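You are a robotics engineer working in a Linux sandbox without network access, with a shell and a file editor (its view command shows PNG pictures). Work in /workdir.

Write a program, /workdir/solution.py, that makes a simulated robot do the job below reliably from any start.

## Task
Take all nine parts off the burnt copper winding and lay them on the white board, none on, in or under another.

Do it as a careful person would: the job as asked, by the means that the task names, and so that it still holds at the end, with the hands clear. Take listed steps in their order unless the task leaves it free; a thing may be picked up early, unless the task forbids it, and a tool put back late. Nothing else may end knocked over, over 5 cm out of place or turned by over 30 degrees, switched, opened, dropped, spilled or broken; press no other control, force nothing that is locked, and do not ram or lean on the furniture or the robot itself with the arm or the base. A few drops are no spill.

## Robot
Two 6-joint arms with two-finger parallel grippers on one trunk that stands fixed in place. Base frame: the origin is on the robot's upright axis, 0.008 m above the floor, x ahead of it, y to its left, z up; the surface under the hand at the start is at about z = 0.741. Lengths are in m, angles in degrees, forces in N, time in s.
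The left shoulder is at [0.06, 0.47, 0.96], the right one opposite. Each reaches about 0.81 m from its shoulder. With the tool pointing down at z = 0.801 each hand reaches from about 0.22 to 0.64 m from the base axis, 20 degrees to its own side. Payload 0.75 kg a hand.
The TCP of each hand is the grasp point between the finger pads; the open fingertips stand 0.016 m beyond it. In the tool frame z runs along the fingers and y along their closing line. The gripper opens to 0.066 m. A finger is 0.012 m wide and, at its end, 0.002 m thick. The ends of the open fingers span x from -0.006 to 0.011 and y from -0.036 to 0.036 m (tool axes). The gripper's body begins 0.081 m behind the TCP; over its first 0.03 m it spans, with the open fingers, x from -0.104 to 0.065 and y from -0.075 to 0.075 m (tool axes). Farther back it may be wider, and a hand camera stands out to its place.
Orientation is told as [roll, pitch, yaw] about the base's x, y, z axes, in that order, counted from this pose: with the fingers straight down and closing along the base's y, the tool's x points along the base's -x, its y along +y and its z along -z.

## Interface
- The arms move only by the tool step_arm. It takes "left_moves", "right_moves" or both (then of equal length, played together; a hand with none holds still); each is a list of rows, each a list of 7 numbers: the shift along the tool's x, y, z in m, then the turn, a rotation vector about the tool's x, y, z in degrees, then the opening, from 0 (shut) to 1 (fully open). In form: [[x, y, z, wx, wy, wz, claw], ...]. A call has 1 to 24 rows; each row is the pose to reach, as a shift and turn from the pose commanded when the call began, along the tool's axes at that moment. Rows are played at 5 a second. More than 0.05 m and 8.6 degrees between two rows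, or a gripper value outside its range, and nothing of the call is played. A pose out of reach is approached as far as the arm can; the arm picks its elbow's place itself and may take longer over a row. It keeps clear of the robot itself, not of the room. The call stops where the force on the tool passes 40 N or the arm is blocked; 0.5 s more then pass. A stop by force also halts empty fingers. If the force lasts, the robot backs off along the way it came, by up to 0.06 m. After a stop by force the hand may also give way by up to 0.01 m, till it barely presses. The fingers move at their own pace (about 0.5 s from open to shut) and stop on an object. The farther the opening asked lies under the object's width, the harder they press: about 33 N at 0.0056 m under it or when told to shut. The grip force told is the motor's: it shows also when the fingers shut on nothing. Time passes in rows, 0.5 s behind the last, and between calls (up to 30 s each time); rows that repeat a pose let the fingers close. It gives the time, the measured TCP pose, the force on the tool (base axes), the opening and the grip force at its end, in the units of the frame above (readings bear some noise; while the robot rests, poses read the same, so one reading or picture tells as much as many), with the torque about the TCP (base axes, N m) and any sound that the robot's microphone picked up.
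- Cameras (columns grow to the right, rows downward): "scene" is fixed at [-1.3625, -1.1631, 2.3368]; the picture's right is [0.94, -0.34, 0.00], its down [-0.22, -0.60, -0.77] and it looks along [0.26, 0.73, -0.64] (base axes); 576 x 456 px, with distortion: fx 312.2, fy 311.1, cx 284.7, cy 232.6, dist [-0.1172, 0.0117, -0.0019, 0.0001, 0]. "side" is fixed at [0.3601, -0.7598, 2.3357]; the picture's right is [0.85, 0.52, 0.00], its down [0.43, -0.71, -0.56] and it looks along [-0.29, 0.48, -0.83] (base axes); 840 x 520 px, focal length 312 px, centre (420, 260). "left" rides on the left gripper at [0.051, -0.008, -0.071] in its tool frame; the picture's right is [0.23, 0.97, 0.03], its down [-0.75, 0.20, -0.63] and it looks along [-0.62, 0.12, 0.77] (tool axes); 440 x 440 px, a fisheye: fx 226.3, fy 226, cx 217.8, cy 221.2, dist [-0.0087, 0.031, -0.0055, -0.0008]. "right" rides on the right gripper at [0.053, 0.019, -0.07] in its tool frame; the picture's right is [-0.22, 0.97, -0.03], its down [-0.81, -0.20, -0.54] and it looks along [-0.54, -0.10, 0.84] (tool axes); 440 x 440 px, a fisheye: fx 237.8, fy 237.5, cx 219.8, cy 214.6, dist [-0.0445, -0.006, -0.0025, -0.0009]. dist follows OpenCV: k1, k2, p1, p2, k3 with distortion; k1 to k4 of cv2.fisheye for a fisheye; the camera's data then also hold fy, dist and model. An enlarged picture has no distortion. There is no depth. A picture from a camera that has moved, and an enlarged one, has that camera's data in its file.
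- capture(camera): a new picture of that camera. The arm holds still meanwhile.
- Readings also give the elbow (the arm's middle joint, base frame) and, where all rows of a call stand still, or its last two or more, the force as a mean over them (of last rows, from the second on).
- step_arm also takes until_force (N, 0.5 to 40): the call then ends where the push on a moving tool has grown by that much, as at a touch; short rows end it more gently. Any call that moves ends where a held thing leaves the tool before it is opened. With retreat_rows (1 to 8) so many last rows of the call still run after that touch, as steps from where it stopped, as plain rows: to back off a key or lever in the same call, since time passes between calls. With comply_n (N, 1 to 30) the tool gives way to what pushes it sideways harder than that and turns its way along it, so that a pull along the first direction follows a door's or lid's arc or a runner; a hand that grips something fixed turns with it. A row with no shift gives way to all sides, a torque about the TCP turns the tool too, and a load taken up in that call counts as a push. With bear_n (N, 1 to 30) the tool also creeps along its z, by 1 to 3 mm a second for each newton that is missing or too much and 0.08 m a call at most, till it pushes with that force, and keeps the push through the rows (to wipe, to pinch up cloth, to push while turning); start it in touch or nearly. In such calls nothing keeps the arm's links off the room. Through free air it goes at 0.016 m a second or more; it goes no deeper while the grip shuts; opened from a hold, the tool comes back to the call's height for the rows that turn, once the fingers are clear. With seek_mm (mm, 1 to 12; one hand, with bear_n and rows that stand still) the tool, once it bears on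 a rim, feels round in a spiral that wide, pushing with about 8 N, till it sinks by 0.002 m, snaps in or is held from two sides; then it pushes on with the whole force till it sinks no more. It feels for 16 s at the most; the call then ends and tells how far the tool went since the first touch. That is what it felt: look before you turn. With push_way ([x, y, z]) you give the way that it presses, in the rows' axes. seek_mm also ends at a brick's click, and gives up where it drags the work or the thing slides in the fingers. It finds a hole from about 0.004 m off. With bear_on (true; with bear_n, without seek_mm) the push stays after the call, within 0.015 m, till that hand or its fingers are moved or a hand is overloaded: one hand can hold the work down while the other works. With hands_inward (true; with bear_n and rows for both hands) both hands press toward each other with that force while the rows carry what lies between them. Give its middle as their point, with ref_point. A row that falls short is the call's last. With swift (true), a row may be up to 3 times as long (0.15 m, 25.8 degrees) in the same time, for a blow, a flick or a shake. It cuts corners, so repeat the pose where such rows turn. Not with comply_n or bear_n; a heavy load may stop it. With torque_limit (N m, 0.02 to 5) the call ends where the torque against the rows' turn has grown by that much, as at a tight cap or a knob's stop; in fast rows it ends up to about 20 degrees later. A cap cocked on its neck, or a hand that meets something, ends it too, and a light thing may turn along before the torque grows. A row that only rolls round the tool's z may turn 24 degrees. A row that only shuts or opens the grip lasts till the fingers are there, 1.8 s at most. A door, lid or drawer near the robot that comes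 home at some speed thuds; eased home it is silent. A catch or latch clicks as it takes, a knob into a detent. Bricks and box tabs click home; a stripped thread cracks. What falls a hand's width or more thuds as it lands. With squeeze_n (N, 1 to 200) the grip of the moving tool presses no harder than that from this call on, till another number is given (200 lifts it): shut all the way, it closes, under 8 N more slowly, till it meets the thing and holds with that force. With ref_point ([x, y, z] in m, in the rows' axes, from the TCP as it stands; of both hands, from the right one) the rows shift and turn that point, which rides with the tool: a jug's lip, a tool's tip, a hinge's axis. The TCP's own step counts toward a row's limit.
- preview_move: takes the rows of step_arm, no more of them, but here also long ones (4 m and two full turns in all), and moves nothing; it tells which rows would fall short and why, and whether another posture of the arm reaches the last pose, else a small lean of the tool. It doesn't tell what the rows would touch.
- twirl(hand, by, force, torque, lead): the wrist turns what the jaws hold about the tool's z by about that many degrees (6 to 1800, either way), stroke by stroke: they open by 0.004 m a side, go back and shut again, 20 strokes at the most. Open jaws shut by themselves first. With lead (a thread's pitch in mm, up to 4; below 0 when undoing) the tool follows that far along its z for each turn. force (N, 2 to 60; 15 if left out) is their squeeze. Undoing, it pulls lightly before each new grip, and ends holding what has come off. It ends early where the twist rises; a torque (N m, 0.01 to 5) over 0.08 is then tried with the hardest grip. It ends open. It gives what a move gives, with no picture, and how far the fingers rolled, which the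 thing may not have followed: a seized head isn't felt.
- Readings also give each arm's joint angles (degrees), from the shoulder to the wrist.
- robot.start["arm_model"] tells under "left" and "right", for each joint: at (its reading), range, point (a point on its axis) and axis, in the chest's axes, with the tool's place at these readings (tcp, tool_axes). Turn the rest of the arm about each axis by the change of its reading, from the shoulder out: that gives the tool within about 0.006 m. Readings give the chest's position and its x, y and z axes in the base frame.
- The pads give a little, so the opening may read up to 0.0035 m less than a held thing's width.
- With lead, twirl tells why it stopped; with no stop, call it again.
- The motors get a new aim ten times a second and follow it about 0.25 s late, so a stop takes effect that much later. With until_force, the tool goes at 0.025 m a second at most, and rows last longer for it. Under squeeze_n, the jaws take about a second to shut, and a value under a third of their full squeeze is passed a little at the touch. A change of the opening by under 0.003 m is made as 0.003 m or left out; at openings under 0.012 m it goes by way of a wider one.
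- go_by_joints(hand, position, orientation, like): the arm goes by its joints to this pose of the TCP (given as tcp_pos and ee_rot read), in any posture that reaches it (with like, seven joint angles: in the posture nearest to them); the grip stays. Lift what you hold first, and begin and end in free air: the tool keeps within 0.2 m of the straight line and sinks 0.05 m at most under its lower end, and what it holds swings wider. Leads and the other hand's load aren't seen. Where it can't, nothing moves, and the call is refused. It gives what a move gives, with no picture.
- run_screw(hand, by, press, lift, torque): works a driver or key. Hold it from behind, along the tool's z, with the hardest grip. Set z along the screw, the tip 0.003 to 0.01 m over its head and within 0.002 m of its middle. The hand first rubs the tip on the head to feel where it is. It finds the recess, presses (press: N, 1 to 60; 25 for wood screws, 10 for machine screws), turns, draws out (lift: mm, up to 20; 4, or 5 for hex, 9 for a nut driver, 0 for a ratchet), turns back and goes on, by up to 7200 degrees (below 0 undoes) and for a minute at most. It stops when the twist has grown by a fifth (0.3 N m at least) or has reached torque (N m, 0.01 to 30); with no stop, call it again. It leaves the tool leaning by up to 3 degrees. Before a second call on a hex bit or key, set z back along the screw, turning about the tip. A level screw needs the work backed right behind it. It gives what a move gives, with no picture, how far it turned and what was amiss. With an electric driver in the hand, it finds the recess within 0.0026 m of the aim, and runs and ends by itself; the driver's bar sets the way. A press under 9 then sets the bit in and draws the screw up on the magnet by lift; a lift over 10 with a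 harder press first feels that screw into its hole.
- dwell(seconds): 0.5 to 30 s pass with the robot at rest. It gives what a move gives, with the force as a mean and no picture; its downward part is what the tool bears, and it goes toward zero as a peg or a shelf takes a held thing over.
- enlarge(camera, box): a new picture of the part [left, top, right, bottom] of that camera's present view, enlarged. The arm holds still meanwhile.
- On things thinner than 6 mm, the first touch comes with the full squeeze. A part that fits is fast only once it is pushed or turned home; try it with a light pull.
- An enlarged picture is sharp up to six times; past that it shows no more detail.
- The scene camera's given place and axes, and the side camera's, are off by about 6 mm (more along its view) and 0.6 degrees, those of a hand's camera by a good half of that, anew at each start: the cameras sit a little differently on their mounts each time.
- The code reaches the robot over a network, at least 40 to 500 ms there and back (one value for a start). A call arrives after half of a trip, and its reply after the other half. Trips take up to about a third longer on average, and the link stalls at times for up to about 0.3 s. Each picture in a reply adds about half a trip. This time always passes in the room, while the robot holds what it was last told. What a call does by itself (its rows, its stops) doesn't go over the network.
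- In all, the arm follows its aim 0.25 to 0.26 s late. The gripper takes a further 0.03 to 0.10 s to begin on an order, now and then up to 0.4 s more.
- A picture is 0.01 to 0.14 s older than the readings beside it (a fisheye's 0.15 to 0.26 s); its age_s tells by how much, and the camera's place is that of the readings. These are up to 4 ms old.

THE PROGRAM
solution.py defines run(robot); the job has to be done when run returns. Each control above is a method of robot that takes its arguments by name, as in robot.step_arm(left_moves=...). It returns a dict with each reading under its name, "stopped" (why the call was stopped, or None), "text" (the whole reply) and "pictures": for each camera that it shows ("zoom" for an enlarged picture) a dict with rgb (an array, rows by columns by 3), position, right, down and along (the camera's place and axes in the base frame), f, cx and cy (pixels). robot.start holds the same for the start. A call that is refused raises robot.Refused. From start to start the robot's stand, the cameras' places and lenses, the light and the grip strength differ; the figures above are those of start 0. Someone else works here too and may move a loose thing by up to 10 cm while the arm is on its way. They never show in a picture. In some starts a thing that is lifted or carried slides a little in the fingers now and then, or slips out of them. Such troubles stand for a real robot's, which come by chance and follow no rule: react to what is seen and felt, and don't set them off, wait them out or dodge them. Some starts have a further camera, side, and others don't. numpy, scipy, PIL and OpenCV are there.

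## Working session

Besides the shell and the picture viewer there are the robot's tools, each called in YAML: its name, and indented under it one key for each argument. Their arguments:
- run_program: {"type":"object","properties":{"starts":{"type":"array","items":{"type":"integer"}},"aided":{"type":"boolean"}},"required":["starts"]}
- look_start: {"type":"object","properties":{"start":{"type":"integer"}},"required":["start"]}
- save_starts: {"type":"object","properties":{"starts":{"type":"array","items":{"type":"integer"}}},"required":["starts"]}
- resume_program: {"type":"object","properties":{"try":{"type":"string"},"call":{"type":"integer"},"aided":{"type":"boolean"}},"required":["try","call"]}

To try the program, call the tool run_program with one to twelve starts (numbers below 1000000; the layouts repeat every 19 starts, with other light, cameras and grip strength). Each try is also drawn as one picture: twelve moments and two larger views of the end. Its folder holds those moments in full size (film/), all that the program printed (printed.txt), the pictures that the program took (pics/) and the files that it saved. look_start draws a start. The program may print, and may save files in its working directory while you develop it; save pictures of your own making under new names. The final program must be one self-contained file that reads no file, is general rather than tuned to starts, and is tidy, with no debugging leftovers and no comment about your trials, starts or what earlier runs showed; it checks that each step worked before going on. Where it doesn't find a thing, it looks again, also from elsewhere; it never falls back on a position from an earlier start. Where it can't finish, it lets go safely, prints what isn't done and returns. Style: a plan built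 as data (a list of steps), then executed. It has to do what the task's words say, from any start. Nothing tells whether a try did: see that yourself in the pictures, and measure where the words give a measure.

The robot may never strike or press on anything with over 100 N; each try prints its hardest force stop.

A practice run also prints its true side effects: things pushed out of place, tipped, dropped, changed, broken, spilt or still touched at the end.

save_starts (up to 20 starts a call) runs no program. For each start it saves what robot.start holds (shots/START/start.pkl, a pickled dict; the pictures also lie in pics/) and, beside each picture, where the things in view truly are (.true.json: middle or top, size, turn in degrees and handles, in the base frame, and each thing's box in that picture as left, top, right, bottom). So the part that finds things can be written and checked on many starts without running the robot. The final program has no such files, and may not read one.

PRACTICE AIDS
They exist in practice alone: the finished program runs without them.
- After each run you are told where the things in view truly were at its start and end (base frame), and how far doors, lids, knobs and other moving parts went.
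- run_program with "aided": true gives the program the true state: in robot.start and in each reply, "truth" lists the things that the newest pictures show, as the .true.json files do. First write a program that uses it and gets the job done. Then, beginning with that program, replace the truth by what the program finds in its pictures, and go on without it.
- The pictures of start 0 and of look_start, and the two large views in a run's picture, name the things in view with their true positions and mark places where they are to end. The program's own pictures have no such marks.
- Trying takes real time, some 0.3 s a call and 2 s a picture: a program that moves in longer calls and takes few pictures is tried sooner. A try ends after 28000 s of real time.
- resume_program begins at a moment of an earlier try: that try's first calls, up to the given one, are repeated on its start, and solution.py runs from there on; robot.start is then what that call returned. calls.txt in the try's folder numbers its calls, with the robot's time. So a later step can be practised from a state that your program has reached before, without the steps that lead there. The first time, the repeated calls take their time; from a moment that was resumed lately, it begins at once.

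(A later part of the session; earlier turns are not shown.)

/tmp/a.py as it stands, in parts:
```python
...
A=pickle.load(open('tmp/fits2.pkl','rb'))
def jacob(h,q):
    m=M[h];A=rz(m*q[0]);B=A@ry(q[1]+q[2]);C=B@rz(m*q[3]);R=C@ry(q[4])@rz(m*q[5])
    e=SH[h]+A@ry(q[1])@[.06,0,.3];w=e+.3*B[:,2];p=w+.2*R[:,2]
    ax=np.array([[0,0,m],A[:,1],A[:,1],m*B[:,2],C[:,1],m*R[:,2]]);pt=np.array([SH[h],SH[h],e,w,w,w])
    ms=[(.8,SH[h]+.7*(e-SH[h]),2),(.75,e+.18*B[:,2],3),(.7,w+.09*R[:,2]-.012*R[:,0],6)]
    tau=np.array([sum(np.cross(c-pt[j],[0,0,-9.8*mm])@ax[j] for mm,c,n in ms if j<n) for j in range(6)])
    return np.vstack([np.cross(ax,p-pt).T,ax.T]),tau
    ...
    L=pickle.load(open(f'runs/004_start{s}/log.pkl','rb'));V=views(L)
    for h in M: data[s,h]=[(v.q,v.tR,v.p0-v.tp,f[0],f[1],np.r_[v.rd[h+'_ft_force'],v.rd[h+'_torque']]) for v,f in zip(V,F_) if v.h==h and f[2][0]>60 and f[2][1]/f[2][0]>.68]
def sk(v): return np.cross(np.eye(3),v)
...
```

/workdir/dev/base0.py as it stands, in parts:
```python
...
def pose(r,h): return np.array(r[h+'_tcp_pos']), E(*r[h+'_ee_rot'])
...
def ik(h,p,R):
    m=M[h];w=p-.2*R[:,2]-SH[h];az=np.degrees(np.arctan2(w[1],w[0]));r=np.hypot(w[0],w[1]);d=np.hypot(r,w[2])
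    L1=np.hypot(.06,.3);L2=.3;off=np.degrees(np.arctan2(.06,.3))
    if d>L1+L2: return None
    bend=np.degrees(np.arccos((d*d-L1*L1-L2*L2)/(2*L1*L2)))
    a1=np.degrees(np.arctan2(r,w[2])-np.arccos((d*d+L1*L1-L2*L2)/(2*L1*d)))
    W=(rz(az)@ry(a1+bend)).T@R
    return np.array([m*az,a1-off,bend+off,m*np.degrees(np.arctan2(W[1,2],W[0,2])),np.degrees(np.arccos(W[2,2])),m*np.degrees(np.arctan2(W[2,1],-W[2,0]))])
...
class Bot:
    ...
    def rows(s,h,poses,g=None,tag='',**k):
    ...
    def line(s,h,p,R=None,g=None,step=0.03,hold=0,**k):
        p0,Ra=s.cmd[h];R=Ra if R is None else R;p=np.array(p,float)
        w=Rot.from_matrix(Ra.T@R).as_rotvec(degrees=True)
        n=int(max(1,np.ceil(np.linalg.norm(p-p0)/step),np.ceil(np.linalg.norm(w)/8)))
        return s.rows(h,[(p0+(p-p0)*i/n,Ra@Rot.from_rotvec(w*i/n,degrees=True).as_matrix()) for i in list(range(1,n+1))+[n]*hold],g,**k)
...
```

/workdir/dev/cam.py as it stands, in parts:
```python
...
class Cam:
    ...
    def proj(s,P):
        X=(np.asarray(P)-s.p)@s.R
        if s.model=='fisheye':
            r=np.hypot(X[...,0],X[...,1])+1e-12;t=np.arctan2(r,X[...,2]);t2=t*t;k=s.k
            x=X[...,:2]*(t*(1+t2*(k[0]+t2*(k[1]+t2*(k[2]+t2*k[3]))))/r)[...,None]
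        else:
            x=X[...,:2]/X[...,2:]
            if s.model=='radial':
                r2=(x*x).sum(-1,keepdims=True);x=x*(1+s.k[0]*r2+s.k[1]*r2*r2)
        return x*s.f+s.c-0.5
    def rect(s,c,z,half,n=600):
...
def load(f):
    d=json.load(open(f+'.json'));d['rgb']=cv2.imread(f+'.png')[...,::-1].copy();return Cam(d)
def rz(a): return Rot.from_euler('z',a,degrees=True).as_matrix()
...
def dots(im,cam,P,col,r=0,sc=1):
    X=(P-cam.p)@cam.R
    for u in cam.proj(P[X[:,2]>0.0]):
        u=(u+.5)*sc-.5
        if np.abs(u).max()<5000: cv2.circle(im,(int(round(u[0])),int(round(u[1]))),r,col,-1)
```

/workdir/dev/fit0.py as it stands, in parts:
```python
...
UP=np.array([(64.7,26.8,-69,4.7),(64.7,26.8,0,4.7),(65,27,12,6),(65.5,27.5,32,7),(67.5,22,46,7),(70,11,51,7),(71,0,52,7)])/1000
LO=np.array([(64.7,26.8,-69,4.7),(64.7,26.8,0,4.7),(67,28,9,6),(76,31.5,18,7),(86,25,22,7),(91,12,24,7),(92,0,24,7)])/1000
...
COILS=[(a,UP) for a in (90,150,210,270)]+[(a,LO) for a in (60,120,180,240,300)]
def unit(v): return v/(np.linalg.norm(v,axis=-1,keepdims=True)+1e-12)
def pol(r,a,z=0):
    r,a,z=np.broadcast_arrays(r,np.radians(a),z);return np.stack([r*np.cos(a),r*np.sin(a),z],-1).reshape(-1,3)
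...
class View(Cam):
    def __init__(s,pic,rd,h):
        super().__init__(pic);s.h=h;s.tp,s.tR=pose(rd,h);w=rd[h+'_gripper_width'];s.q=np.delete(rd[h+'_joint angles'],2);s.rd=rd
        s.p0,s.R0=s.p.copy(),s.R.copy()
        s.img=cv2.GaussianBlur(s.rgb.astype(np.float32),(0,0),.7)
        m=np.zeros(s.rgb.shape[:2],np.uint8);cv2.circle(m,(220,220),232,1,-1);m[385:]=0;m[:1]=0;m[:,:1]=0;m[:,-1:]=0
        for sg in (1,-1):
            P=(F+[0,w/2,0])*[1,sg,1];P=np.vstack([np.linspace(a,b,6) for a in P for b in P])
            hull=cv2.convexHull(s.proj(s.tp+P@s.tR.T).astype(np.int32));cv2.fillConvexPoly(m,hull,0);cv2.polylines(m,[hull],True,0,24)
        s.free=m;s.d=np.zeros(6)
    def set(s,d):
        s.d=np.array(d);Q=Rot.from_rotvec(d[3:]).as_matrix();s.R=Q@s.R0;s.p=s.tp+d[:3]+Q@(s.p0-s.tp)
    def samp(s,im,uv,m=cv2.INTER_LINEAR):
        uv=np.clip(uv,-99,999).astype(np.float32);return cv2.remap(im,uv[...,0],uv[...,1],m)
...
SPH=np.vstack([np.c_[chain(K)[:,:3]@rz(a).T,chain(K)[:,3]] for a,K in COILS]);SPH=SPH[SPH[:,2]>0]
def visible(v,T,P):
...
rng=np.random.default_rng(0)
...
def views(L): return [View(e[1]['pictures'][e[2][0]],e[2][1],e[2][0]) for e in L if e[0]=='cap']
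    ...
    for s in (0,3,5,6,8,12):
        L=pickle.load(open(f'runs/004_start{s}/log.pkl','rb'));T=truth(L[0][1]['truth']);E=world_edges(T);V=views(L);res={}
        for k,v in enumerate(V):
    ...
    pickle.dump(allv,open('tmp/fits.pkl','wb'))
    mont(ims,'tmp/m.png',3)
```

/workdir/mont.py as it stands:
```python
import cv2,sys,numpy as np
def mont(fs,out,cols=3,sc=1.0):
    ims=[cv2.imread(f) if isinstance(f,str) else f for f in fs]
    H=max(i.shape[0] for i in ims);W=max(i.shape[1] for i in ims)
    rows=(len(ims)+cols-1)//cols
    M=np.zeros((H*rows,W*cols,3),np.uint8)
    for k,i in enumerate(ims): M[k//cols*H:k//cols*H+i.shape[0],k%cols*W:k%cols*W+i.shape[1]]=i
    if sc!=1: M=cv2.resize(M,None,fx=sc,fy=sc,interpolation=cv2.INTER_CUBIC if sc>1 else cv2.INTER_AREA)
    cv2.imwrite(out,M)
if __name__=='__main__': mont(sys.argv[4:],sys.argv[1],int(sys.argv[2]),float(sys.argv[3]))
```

```bash
cd /workdir; sed -i 's/return x\*s.f+s.c-0.5/return x*s.f+s.c/' dev/cam.py; sed -i 's/^D=dict.*/D=dict(core=.0998,bore=.0593,slot=.0768,slotw=.0055,depth=.075,plate=.1357,platez=-.1122,rim=.108)/' dev/fit0.py; sed -i 's/+.123\*s/+.122*s/' dev/cam.py
cat > /tmp/c.py <<'E'
import sys;sys.path.insert(0,'/workdir/dev')
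from fit0 import *
from scipy.optimize import least_squares
from scipy import ndimage as ni
items=[]
for s in (0,3,5,6,8,12):
    L=pickle.load(open(f'runs/004_start{s}/log.pkl','rb'));V=views(L)
    for h in M:
        Vh=[v for v in V if v.h==h]
        p=np.mean([v.tR.T@(v.p0-v.tp) for v in Vh],0);R=Rot.from_matrix([v.tR.T@v.R0 for v in Vh]).mean().as_matrix()
        for op in (1,0):
            vs=[v for v in Vh if (v.rd[h+'_gripper_width']>.06)==op]
            if len(vs)<3: continue
            im=np.mean([v.rgb for v in vs],0);g=im.mean(-1)
            c=vs[0];items.append(dict(cam=c,p=p,R=R,w=np.mean([v.rd[h+'_gripper_width'] for v in vs]),im=im,g=np.log(g+5).astype(np.float32),id=(s,h)))
ids=sorted({i['id'] for i in items})
# lines: ridge a->b, tip c->d, inner e->f
K0=np.array([(6,2,14),(12,20,-22),(5,0,16),(-5,0,16),(-6,0,13),(-12,0,-40)])/1000.
def pts(K,w):
    P=[];T=[];S=[]
    for sg in (1,-1):
        for k,n,side in ((0,16,(1,0,0)),(2,4,(0,0,1)),(4,16,(-1,0,0))):
            a,b=(K[k:k+2]+[0,w/2,0])*[1,sg,1];P.append(np.linspace(a,b,n));T.append(np.tile(unit(b-a),(n,1)));S.append(np.tile(side,(n,1)))
    return map(np.vstack,(P,T,S))
def setc(it,m):
    c=it['cam'];c.p=it['p']+m[:3];c.R=Rot.from_rotvec(m[3:6]).as_matrix()@it['R'];return c
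x=np.zeros(18+6*len(ids));pr=np.r_[np.array([(3,3,.01),(8,8,.01),(.01,.3,.5),(.01,.3,.5),(3,.3,.01),(8,.5,.01)]).ravel()/1000,np.tile([.003]*3+[.006]*3,len(ids))]
for W in (25,20,12,8,5,3,3):
    for it in items:
        c=setc(it,x[18:].reshape(-1,6)[ids.index(it['id'])]);P,T,S=pts(K0+x[:18].reshape(6,3),it['w']);uv=c.proj(P);t=unit(c.proj(P+1e-4*T)-uv);n=t[:,::-1]*[1,-1];n*=np.sign(((c.proj(P+1e-4*S)-uv)*n).sum(1))[:,None]
        o=np.arange(-W,W+.1,.25);g=uv[:,None]+o[None,:,None]*n[:,None];r=c.samp(it['g'],g+n[:,None])-c.samp(it['g'],g-n[:,None]);it['m']=(uv+o[r.argmax(1)][:,None]*n,n)
    def f(y):
        x=y*pr;o=[]
        for it in items:
            c=setc(it,x[18:].reshape(-1,6)[ids.index(it['id'])]);P,T,S=pts(K0+x[:18].reshape(6,3),it['w']);e=((c.proj(P)-it['m'][0])*it['m'][1]).sum(1);k=W/5;o.append(np.sign(e)*np.sqrt(np.log1p((e/k)**2)))
        return np.concatenate(o+[y])
    r=least_squares(f,x/pr,max_nfev=8);x=r.x*pr
print(((K0+x[:18].reshape(6,3))*1000).round(1),np.median(abs(r.fun)))
for i,m in zip(ids,x[18:].reshape(-1,6)): print(i,(m[:3]*1000).round(1),np.degrees(m[3:]).round(1))
ims=[]
for it in items[4:8]:
    c=setc(it,x[18:].reshape(-1,6)[ids.index(it['id'])]);im=np.ascontiguousarray((255*(it['im'][...,::-1]/255)**.6).astype(np.uint8));dots(im,c,next(pts(K0+x[:18].reshape(6,3),it['w'])),(0,0,255),1);ims.append(im[130:])
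mont(ims,'tmp/m.png',4)
E
time python3 /tmp/c.py
```

```text
[[  8.8   3.   14. ]
 [ 16.1  18.4 -22. ]
 [  5.   -0.   15.9]
 [ -5.    0.6  15.4]
 [ -2.1   0.4  13. ]
 [-20.8   5.4 -40. ]] 0.34868447777400025
(0, 'left') [-0.3  3.  -3. ] [-0.6  0.1 -0.1]
(0, 'right') [ 1.2 -1.8  0.2] [-0.2  0.2  0. ]
(3, 'left') [-4.6 -3.4  5.8] [-0.2 -0.2  0.1]
(3, 'right') [ 2.  -2.4 -2.3] [0.2 0.1 0.2]
(5, 'left') [-3.6 -2.7  2.7] [-0.  -0.  -0.1]
(5, 'right') [ 2.1 -0.3 -6.2] [-0.1 -0.1 -0. ]
(6, 'left') [-0.9  1.1  1.3] [ 0.1 -0.  -0.4]
(6, 'right') [ 0.6 -1.8 -1.7] [-0.4 -0.2  0.1]
(8, 'left') [-3.3  3.2  1.5] [-0.1  0.2 -0.3]
(8, 'right') [0.7 2.9 3.6] [-0.2  0.1 -0.1]
(12, 'left') [-2.1  0.9  4.1] [ 0.2 -0.4 -0.1]
(12, 'right') [-2.2 -0.4  0.2] [-0.2 -0.  -0.1]
real	0m17.556s
user	0m22.896s
sys	0m0.212s
```

View /workdir/tmp/m.png

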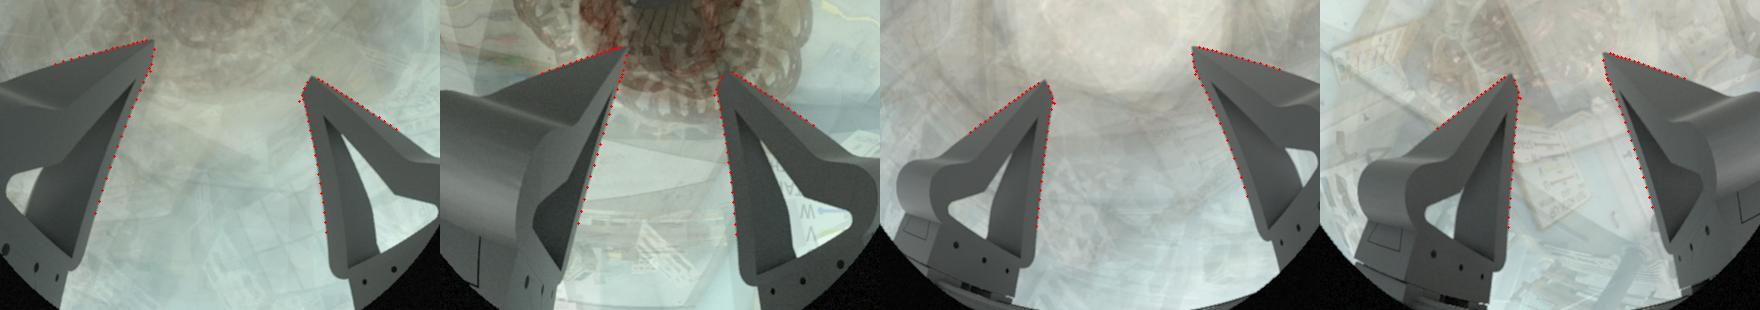

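```bash
cd /workdir; python3 dev/fit0.py > /dev/null; python3 /tmp/b.py | cut -c1-150; cat > /tmp/d.py <<'E'
import sys;sys.path.insert(0,'/workdir/dev')
from fit0 import *
A=pickle.load(open('tmp/fits2.pkl','rb'))
ims=[]
for s,(T,F_) in A.items():
    L=pickle.load(open(f'runs/004_start{s}/log.pkl','rb'));V=views(L)
    im=np.full((440,560,3),255,np.uint8)
    for k in range(-2,10): cv2.line(im,(100+k*75,0),(100+k*75,440),(200,200,200) if k else (0,0,0));cv2.line(im,(0,330-75*k),(560,330-75*k),(200,200,200) if k else (0,0,0))
    for v,f in zip(V,F_):
        v.set(f[0]);v.f,v.c,v.k=f[4:7]
        if f[2][0]<100: continue
        w=v.rd[v.h+'_gripper_width']/2
        P=np.array([(.012,sg*(w+y),z) for sg in (1,-1) for y in np.linspace(.022,.034,6) for z in np.linspace(-.036,-.05,6)]);q=v.d.copy();v.set(q*0);wb=np.median(v.samp(v.img,v.proj(v.tp+P@v.tR.T)[None])[0],0);v.set(q)
        W=lambda P:T['c']+T['s']*P@rz(T['yaw']).T
        sets=[(W(SPH[SPH[:,2]>.015][::3,:3]),(0,0,255),0),(W(pol(.088,np.arange(0,360,8.))),(255,0,0),1),(W(pol(.104,np.arange(0,360,20.))),(0,0,0),1),(W(pol(.19,np.arange(70,110,2.),-.122)),(0,180,0),1),(T['B']+np.c_[rng.uniform(-.18,.18,(30,2)),np.zeros(30)],(0,200,255),1)]
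        for P,col,vs in sets:
            m=visible(v,T,P) if vs else v.samp(v.free,v.proj(P)[None],0)[0]>0
            if not m.any(): continue
            c=np.log(v.samp(v.img,v.proj(P[m])[None])[0]/wb*wb.mean()+4)
            for a in c: cv2.circle(im,(int(100+300*(a[0]-a[1])),int(330-300*(a[1]-a[2]))),1,col,-1)
    ims.append(im)
mont(ims,'tmp/m.png',3)
E
python3 /tmp/d.py
```

```text
0 1.0 med 0.166 s=-0.2 cx=0.0 cy=1.5 cz=-1.8 yaw=0.1 bore=0.1 slot=0.2 slotw=-0.1 plate=-0.1 platez=-0.5 bx=0.0 by=1.2 byaw=0.1 fl=-0.2 cxl=0.9 cyl=-1
3 0.973 med 0.176 s=0.2 cx=-1.0 cy=1.0 cz=-0.3 yaw=-0.0 bore=-0.1 slot=0.0 slotw=-0.1 plate=0.4 platez=-2.2 bx=0.0 by=0.3 byaw=-0.1 fl=0.4 cxl=1.9 cyl
5 0.857 med 0.146 s=-0.2 cx=0.6 cy=0.7 cz=0.0 yaw=-0.2 bore=-0.1 slot=0.1 slotw=0.0 plate=-0.2 platez=1.9 bx=0.0 by=0.3 byaw=-0.3 fl=-0.0 cxl=0.5 cyl=
6 1.0 med 0.148 s=-0.2 cx=-0.5 cy=0.4 cz=-0.5 yaw=-0.1 bore=-0.0 slot=-0.0 slotw=-0.1 plate=0.6 platez=-1.7 bx=0.0 by=-0.0 byaw=0.1 fl=-0.1 cxl=1.0 cy
8 0.918 med 0.147 s=0.0 cx=-0.4 cy=0.2 cz=0.0 yaw=0.3 bore=0.2 slot=0.1 slotw=-0.0 plate=-0.0 platez=-1.6 bx=0.0 by=0.1 byaw=0.2 fl=0.4 cxl=0.4 cyl=1.
12 0.945 med 0.132 s=0.4 cx=-0.0 cy=0.2 cz=-0.5 yaw=-0.0 bore=-0.0 slot=-0.2 slotw=0.0 plate=-0.5 platez=1.3 bx=0.0 by=-0.1 byaw=0.0 fl=0.4 cxl=-0.2 c
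s=0.09 cx=0.66 cy=0.14 cz=0.15 yaw=0.11 bore=0.05 slot=0.05 slotw=0.03 plate=0.08 platez=0.23 bx=3.00 by=0.11 byaw=0.11 fl=0.10 cxl=0.38 cyl=0.33 kl=0/tmp/d.py:19: RuntimeWarning: divide by zero encountered in divide
  c=np.log(v.samp(v.img,v.proj(P[m])[None])[0]/wb*wb.mean()+4)
/tmp/d.py:19: RuntimeWarning: invalid value encountered in multiply
  c=np.log(v.samp(v.img,v.proj(P[m])[None])[0]/wb*wb.mean()+4)
Traceback (most recent call last):
  File "/tmp/d.py", line 20, in <module>
    for a in c: cv2.circle(im,(int(100+300*(a[0]-a[1])),int(330-300*(a[1]-a[2]))),1,col,-1)
                               ~~~^^^^^^^^^^^^^^^^^^^^^
ValueError: cannot convert float NaN to integer
```

View /workdir/tmp/m.png

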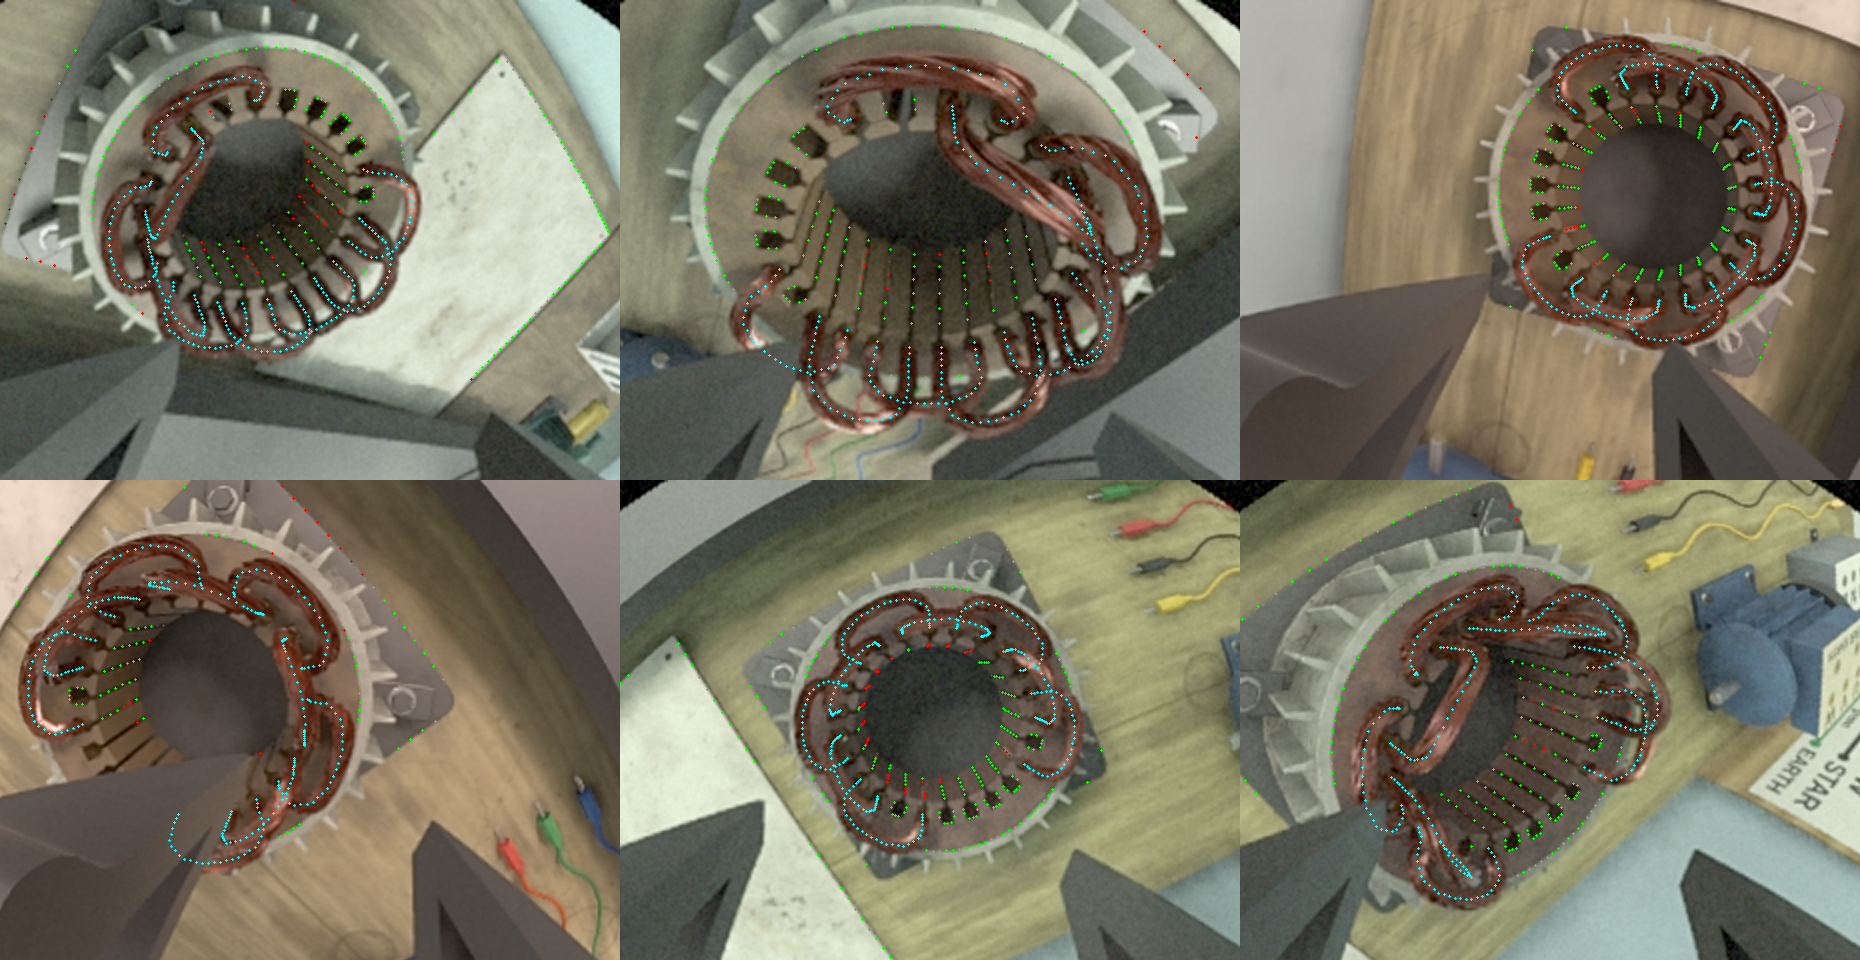

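```bash
cd /workdir; python3 - <<'E'
s=open('/tmp/d.py').read()
s=s.replace("[(.012,sg*(w+y),z) for sg in (1,-1) for y in np.linspace(.022,.034,6) for z in np.linspace(-.036,-.05,6)]","[(.012,sg*(w+y),z) for sg in (1,-1) for y in np.linspace(.018,.024,6) for z in np.linspace(-.02,-.035,6)]").replace("wb=np.median(v.samp(v.img,v.proj(v.tp+P@v.tR.T)[None])[0],0)","wb=v.samp(v.img,v.proj(v.tp+P@v.tR.T)[None])[0];wb=np.median(wb[wb.min(1)>3],0)")
open('/tmp/d.py','w').write(s)
E
python3 /tmp/d.py && echo ok
```

```text
ok
```

View /workdir/tmp/m.png

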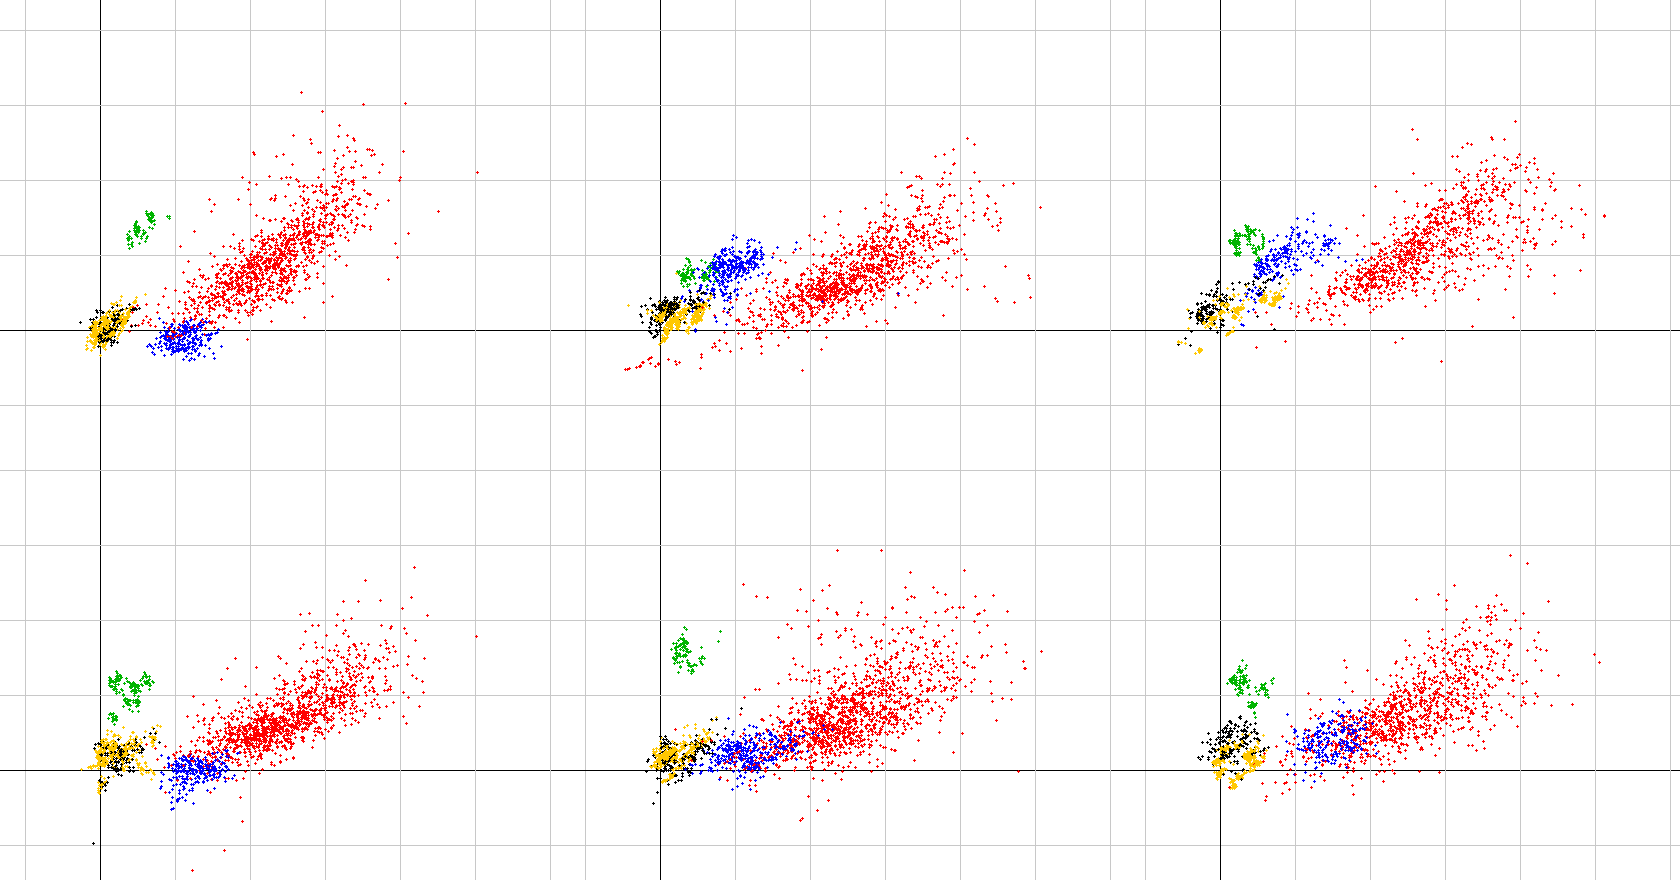

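```bash
cd /workdir; cat > /tmp/e.py <<'E'
import sys;sys.path.insert(0,'/workdir/dev')
from fit0 import *
from scipy.optimize import least_squares
from scipy.interpolate import CubicSpline
A=pickle.load(open('tmp/fits2.pkl','rb'))
VV=[]
for s,(T,F_) in A.items():
    L=pickle.load(open(f'runs/004_start{s}/log.pkl','rb'));V=views(L)
    for v,f in zip(V,F_):
        v.set(f[0]);v.f,v.c,v.k=f[4:7]
        if f[2][0]>100 and np.linalg.norm(v.p-T['c'])<.27: v.T=T;v.s=s;l=np.log(v.img+6);v.red=cv2.GaussianBlur(l[...,0]-l[...,1]-.15*l[...,1],(0,0),.6);VV.append(v)
print(len(VV))
K0=np.array([UP[1:],LO[1:]])
def spl(K):
    K=np.vstack([K,(K*[1,-1,1,1])[-2::-1]]);c=CubicSpline(np.arange(len(K)),K);t=np.linspace(.3,len(K)-1.3,41);return c(t),c(t,1)[:,:3]
def sil(v,K):
    P=[];Tn=[];r=[];S=[spl(k) for k in K];T=v.T
    for j,(a,_) in enumerate(COILS):
        c,t=S[j>3];R=v.Rs[j];P.append(T['c']+T['s']*c[:,:3]@R.T);Tn.append(t@R.T);r.append(c[:,3]*T['s'])
    P=np.vstack(P);Tn=unit(np.vstack(Tn));r=np.concatenate(r);n=unit(np.cross(Tn,P-v.p))
    return np.vstack([P+n*r[:,None],P-n*r[:,None]]),np.vstack([n,-n]),P,r
for v in VV: v.Rs=[rz(a+v.T['yaw']) for a,_ in COILS]
pr=np.ones((2,6,4))*[.003,.003,.003,.002];pr[:,-1,1]=1e-9;pr[:,0,2]=1e-9
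def fit(VV,x):
  for W in (7,5,4,3):
    for v in VV:
        Q,n,P,r=sil(v,K0+x);d=unit(Q+n*.004-v.p);rel=P-v.p;dist=np.sqrt(np.maximum((rel**2).sum(1)[None]-(d@rel.T)**2,0))
        uv=v.proj(Q);ok=(dist>r+.0025).all(1)&(v.samp(v.free,uv[None],0)[0]>0);m=unit(v.proj(Q+1e-4*n)-uv)
        o=np.arange(-W,W+.1,.25);g=uv[:,None]+o[None,:,None]*m[:,None];rr=v.samp(v.red,g-1.5*m[:,None])-v.samp(v.red,g+1.5*m[:,None]);ok&=rr.max(1)>.2
        v.mm=(ok,(uv+o[rr.argmax(1)][:,None]*m)[ok],m[ok])
    def f(y):
        K=K0+y.reshape(pr.shape)*pr
        e=np.concatenate([((v.proj(sil(v,K)[0][v.mm[0]])-v.mm[1])*v.mm[2]).sum(1) for v in VV]);return np.r_[.3*np.sign(e)*np.sqrt(np.log1p((e/(W/3))**2)),y]
    r=least_squares(f,(x/pr).ravel(),max_nfev=5);x=r.x.reshape(pr.shape)*pr
  return x
x=fit(VV,np.zeros(pr.shape));print(((K0+x)*1000).round(1).tolist())
for s in (5,6,8): print(s,((K0+fit([v for v in VV if v.s==s],x))*1000).round(1)[:,[2,5]].tolist())
E
time python3 /tmp/e.py
```

```text
63
[[[65.0, 27.3, 0.0, 5.3], [65.7, 27.5, 13.3, 4.6], [65.9, 26.7, 31.6, 5.1], [68.0, 20.4, 45.8, 5.2], [70.4, 9.6, 52.4, 5.2], [71.5, -0.0, 53.1, 5.2]], [[66.9, 27.7, -0.0, 4.9], [69.9, 28.9, 9.5, 4.7], [76.5, 29.7, 16.7, 4.8], [85.8, 25.0, 22.6, 5.0], [90.6, 11.7, 25.7, 4.8], [91.2, -0.0, 26.0, 4.9]]]
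5 [[[66.1, 26.7, 31.7, 4.9], [71.3, 0.0, 53.2, 5.5]], [[76.0, 29.8, 16.6, 4.7], [91.4, -0.0, 25.2, 5.0]]]
6 [[[65.7, 26.6, 31.5, 5.0], [71.4, 0.0, 53.0, 5.1]], [[75.9, 29.8, 16.5, 4.8], [91.2, 0.0, 25.6, 4.9]]]
8 [[[65.9, 26.5, 31.4, 5.1], [71.6, -0.0, 53.0, 5.6]], [[76.4, 29.8, 17.6, 4.9], [91.1, -0.0, 26.1, 5.1]]]
real	0m32.491s
user	0m41.809s
sys	0m0.248s
```

```bash
cd /workdir; cat > /tmp/f.py <<'E'
import sys;sys.path.insert(0,'/workdir/dev')
from fit0 import *
src=open('/tmp/a.py').read();exec(src[src.index('def jacob'):src.index('data={}')])
np.set_printoptions(precision=2)
for run in ['003_start0']+[f'004_start{s}' for s in (3,5,8,12)]:
  L=pickle.load(open(f'runs/{run}/log.pkl','rb'))
  for h in M:
    prev=np.delete(L[0][1][h+'_joint angles'],2);rows=[]
    for e in L:
        if e[0]=='go' and e[2][0]==h:
            r=e[1];q=np.delete(r[h+'_joint angles'],2);qc=ik(h,*e[2][1]);qm=ik(h,*pose(r,h));J,tau=jacob(h,q)
            if not r['stopped'] and qc is not None and qm is not None and q[2]>35: rows.append((qc-qm,np.tanh((q-prev)/.3),tau,J.T@np.r_[r[h+'_ft_force'],r[h+'_torque']],qm-q))
            prev=q
    e,sg,tau,tf,dq=map(np.array,zip(*rows))
    if len(e)<12: continue
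    o=[];o2=[]
    for j in range(6):
        X=np.c_[sg[:,j],tau[:,j]];c=np.linalg.lstsq(X,e[:,j],rcond=None)[0];o.append((*c,np.std(e[:,j]-X@c)))
        X=np.c_[tf[:,j],tau[:,j]];c=np.linalg.lstsq(X,e[:,j],rcond=None)[0];o2.append((-57.3/c[0],c[1],np.std(e[:,j]-X@c)))
    o=np.array(o).T;o2=np.array(o2).T
    print(run,h[0],'fric',o[0],'sag',o[1][1:5],'res',o[2]);print('        K',o2[0].round(),'sag',o2[1][1:5],'res',o2[2],'ik',np.abs(dq).max(0).max().round(2))
A=pickle.load(open('tmp/fits2.pkl','rb'));ims=[]
for s,ks in ((3,(1,18)),(6,(1,18))):
    V=views(pickle.load(open(f'runs/004_start{s}/log.pkl','rb')))
    for k in ks:
        v=V[k];v.set(A[s][1][k][0]);im=np.ascontiguousarray((255*(v.rgb[...,::-1]/255)**.6).astype(np.uint8))
        dots(im,v,np.linspace((.18,-.6,.83),(.18,.6,.83),100),(0,0,255),1);dots(im,v,np.linspace((.2,-.6,.83),(.2,.6,.83),100),(0,255,0),1);ims.append(im[:330])
mont(ims,'tmp/m.png',4)
E
python3 /tmp/f.py
```

```text
003_start0 l fric [ 0.16  1.2   0.47 -0.12  0.37  0.19] sag [-0.12 -0.    0.26 -0.99] res [0.17 0.65 0.34 0.39 0.36 0.58]
        K [482. 181. 387. 187. 766.  15.] sag [-0.05  0.03  0.63 -0.96] res [0.17 0.66 0.31 0.36 0.48 0.45] ik 0.32
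004_start3 l fric [0.23 0.93 0.43 0.35 0.14 0.21] sag [-0.09  0.03  0.72 -0.38] res [0.14 0.35 0.28 0.23 0.23 0.22]
        K [ 945. -754.  576. -107. 1766.   24.] sag [-0.06  0.04 -0.26 -1.08] res [0.2  0.93 0.3  0.32 0.25 0.29] ik 0.3
004_start3 r fric [0.16 1.02 0.64 0.37 0.29 0.29] sag [-0.02 -0.07  1.29 -0.32] res [0.3  0.37 0.35 0.39 0.32 0.41]
        K [  437.  -149.   433.   643. -1037.   -31.] sag [-0.02 -0.03  0.59 -0.86] res [0.32 0.92 0.47 0.44 0.38 0.51] ik 0.18
004_start5 l fric [0.21 1.09 0.54 0.09 0.33 0.39] sag [-0.11  0.01 -0.4   0.04] res [0.15 0.18 0.26 0.24 0.23 0.19]
        K [ 854.  -56.  489.  191. -987.   19.] sag [-0.27  0.03 -1.04 -0.22] res [0.25 0.83 0.29 0.23 0.34 0.39] ik 0.17
004_start5 r fric [ 0.09  1.06  0.62 -0.01  0.3   0.27] sag [-0.   -0.13  0.3   1.3 ] res [0.4  0.45 0.45 0.46 0.23 0.49]
        K [  606.   -84.   433.   106. -1362.     8.] sag [-0.09 -0.12  0.38  0.6 ] res [0.39 0.74 0.36 0.41 0.34 0.42] ik 0.18
004_start8 l fric [0.14 0.86 0.36 0.19 0.18 0.27] sag [-0.09 -0.01  0.29 -0.27] res [0.13 0.33 0.23 0.22 0.14 0.24]
        K [ -837.   -49.   601.  -295. -4962.    12.] sag [-0.19 -0.01 -0.48 -0.34] res [0.19 0.45 0.15 0.24 0.23 0.33] ik 0.2
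004_start8 r fric [0.14 1.2  0.4  0.23 0.25 0.48] sag [-0.13 -0.   -0.38 -1.12] res [0.16 0.35 0.32 0.3  0.22 0.22]
        K [  326.  -173.   682.    86. -1773.    85.] sag [-0.19  0.01 -1.36 -1.37] res [0.18 1.08 0.34 0.35 0.31 0.39] ik 0.24
004_start12 l fric [0.14 1.37 0.55 0.25 0.4  0.44] sag [-0.18 -0.18 -0.36  0.62] res [0.18 0.34 0.47 0.29 0.23 0.21]
        K [2076.  -89.  499. -217. -814.    8.] sag [-0.25 -0.17 -1.11  0.51] res [0.27 1.13 0.47 0.28 0.36 0.38] ik 0.34
004_start12 r fric [ 0.1   0.99  0.53 -0.07  0.31  0.37] sag [-0.07 -0.02 -2.57 -0.09] res [0.18 0.19 0.35 0.35 0.2  0.3 ]
        K [ 424.  -56.  483.  354. -951.    8.] sag [-0.17  0.01 -2.06 -0.85] res [0.18 0.5  0.3  0.34 0.28 0.37] ik 0.23
```

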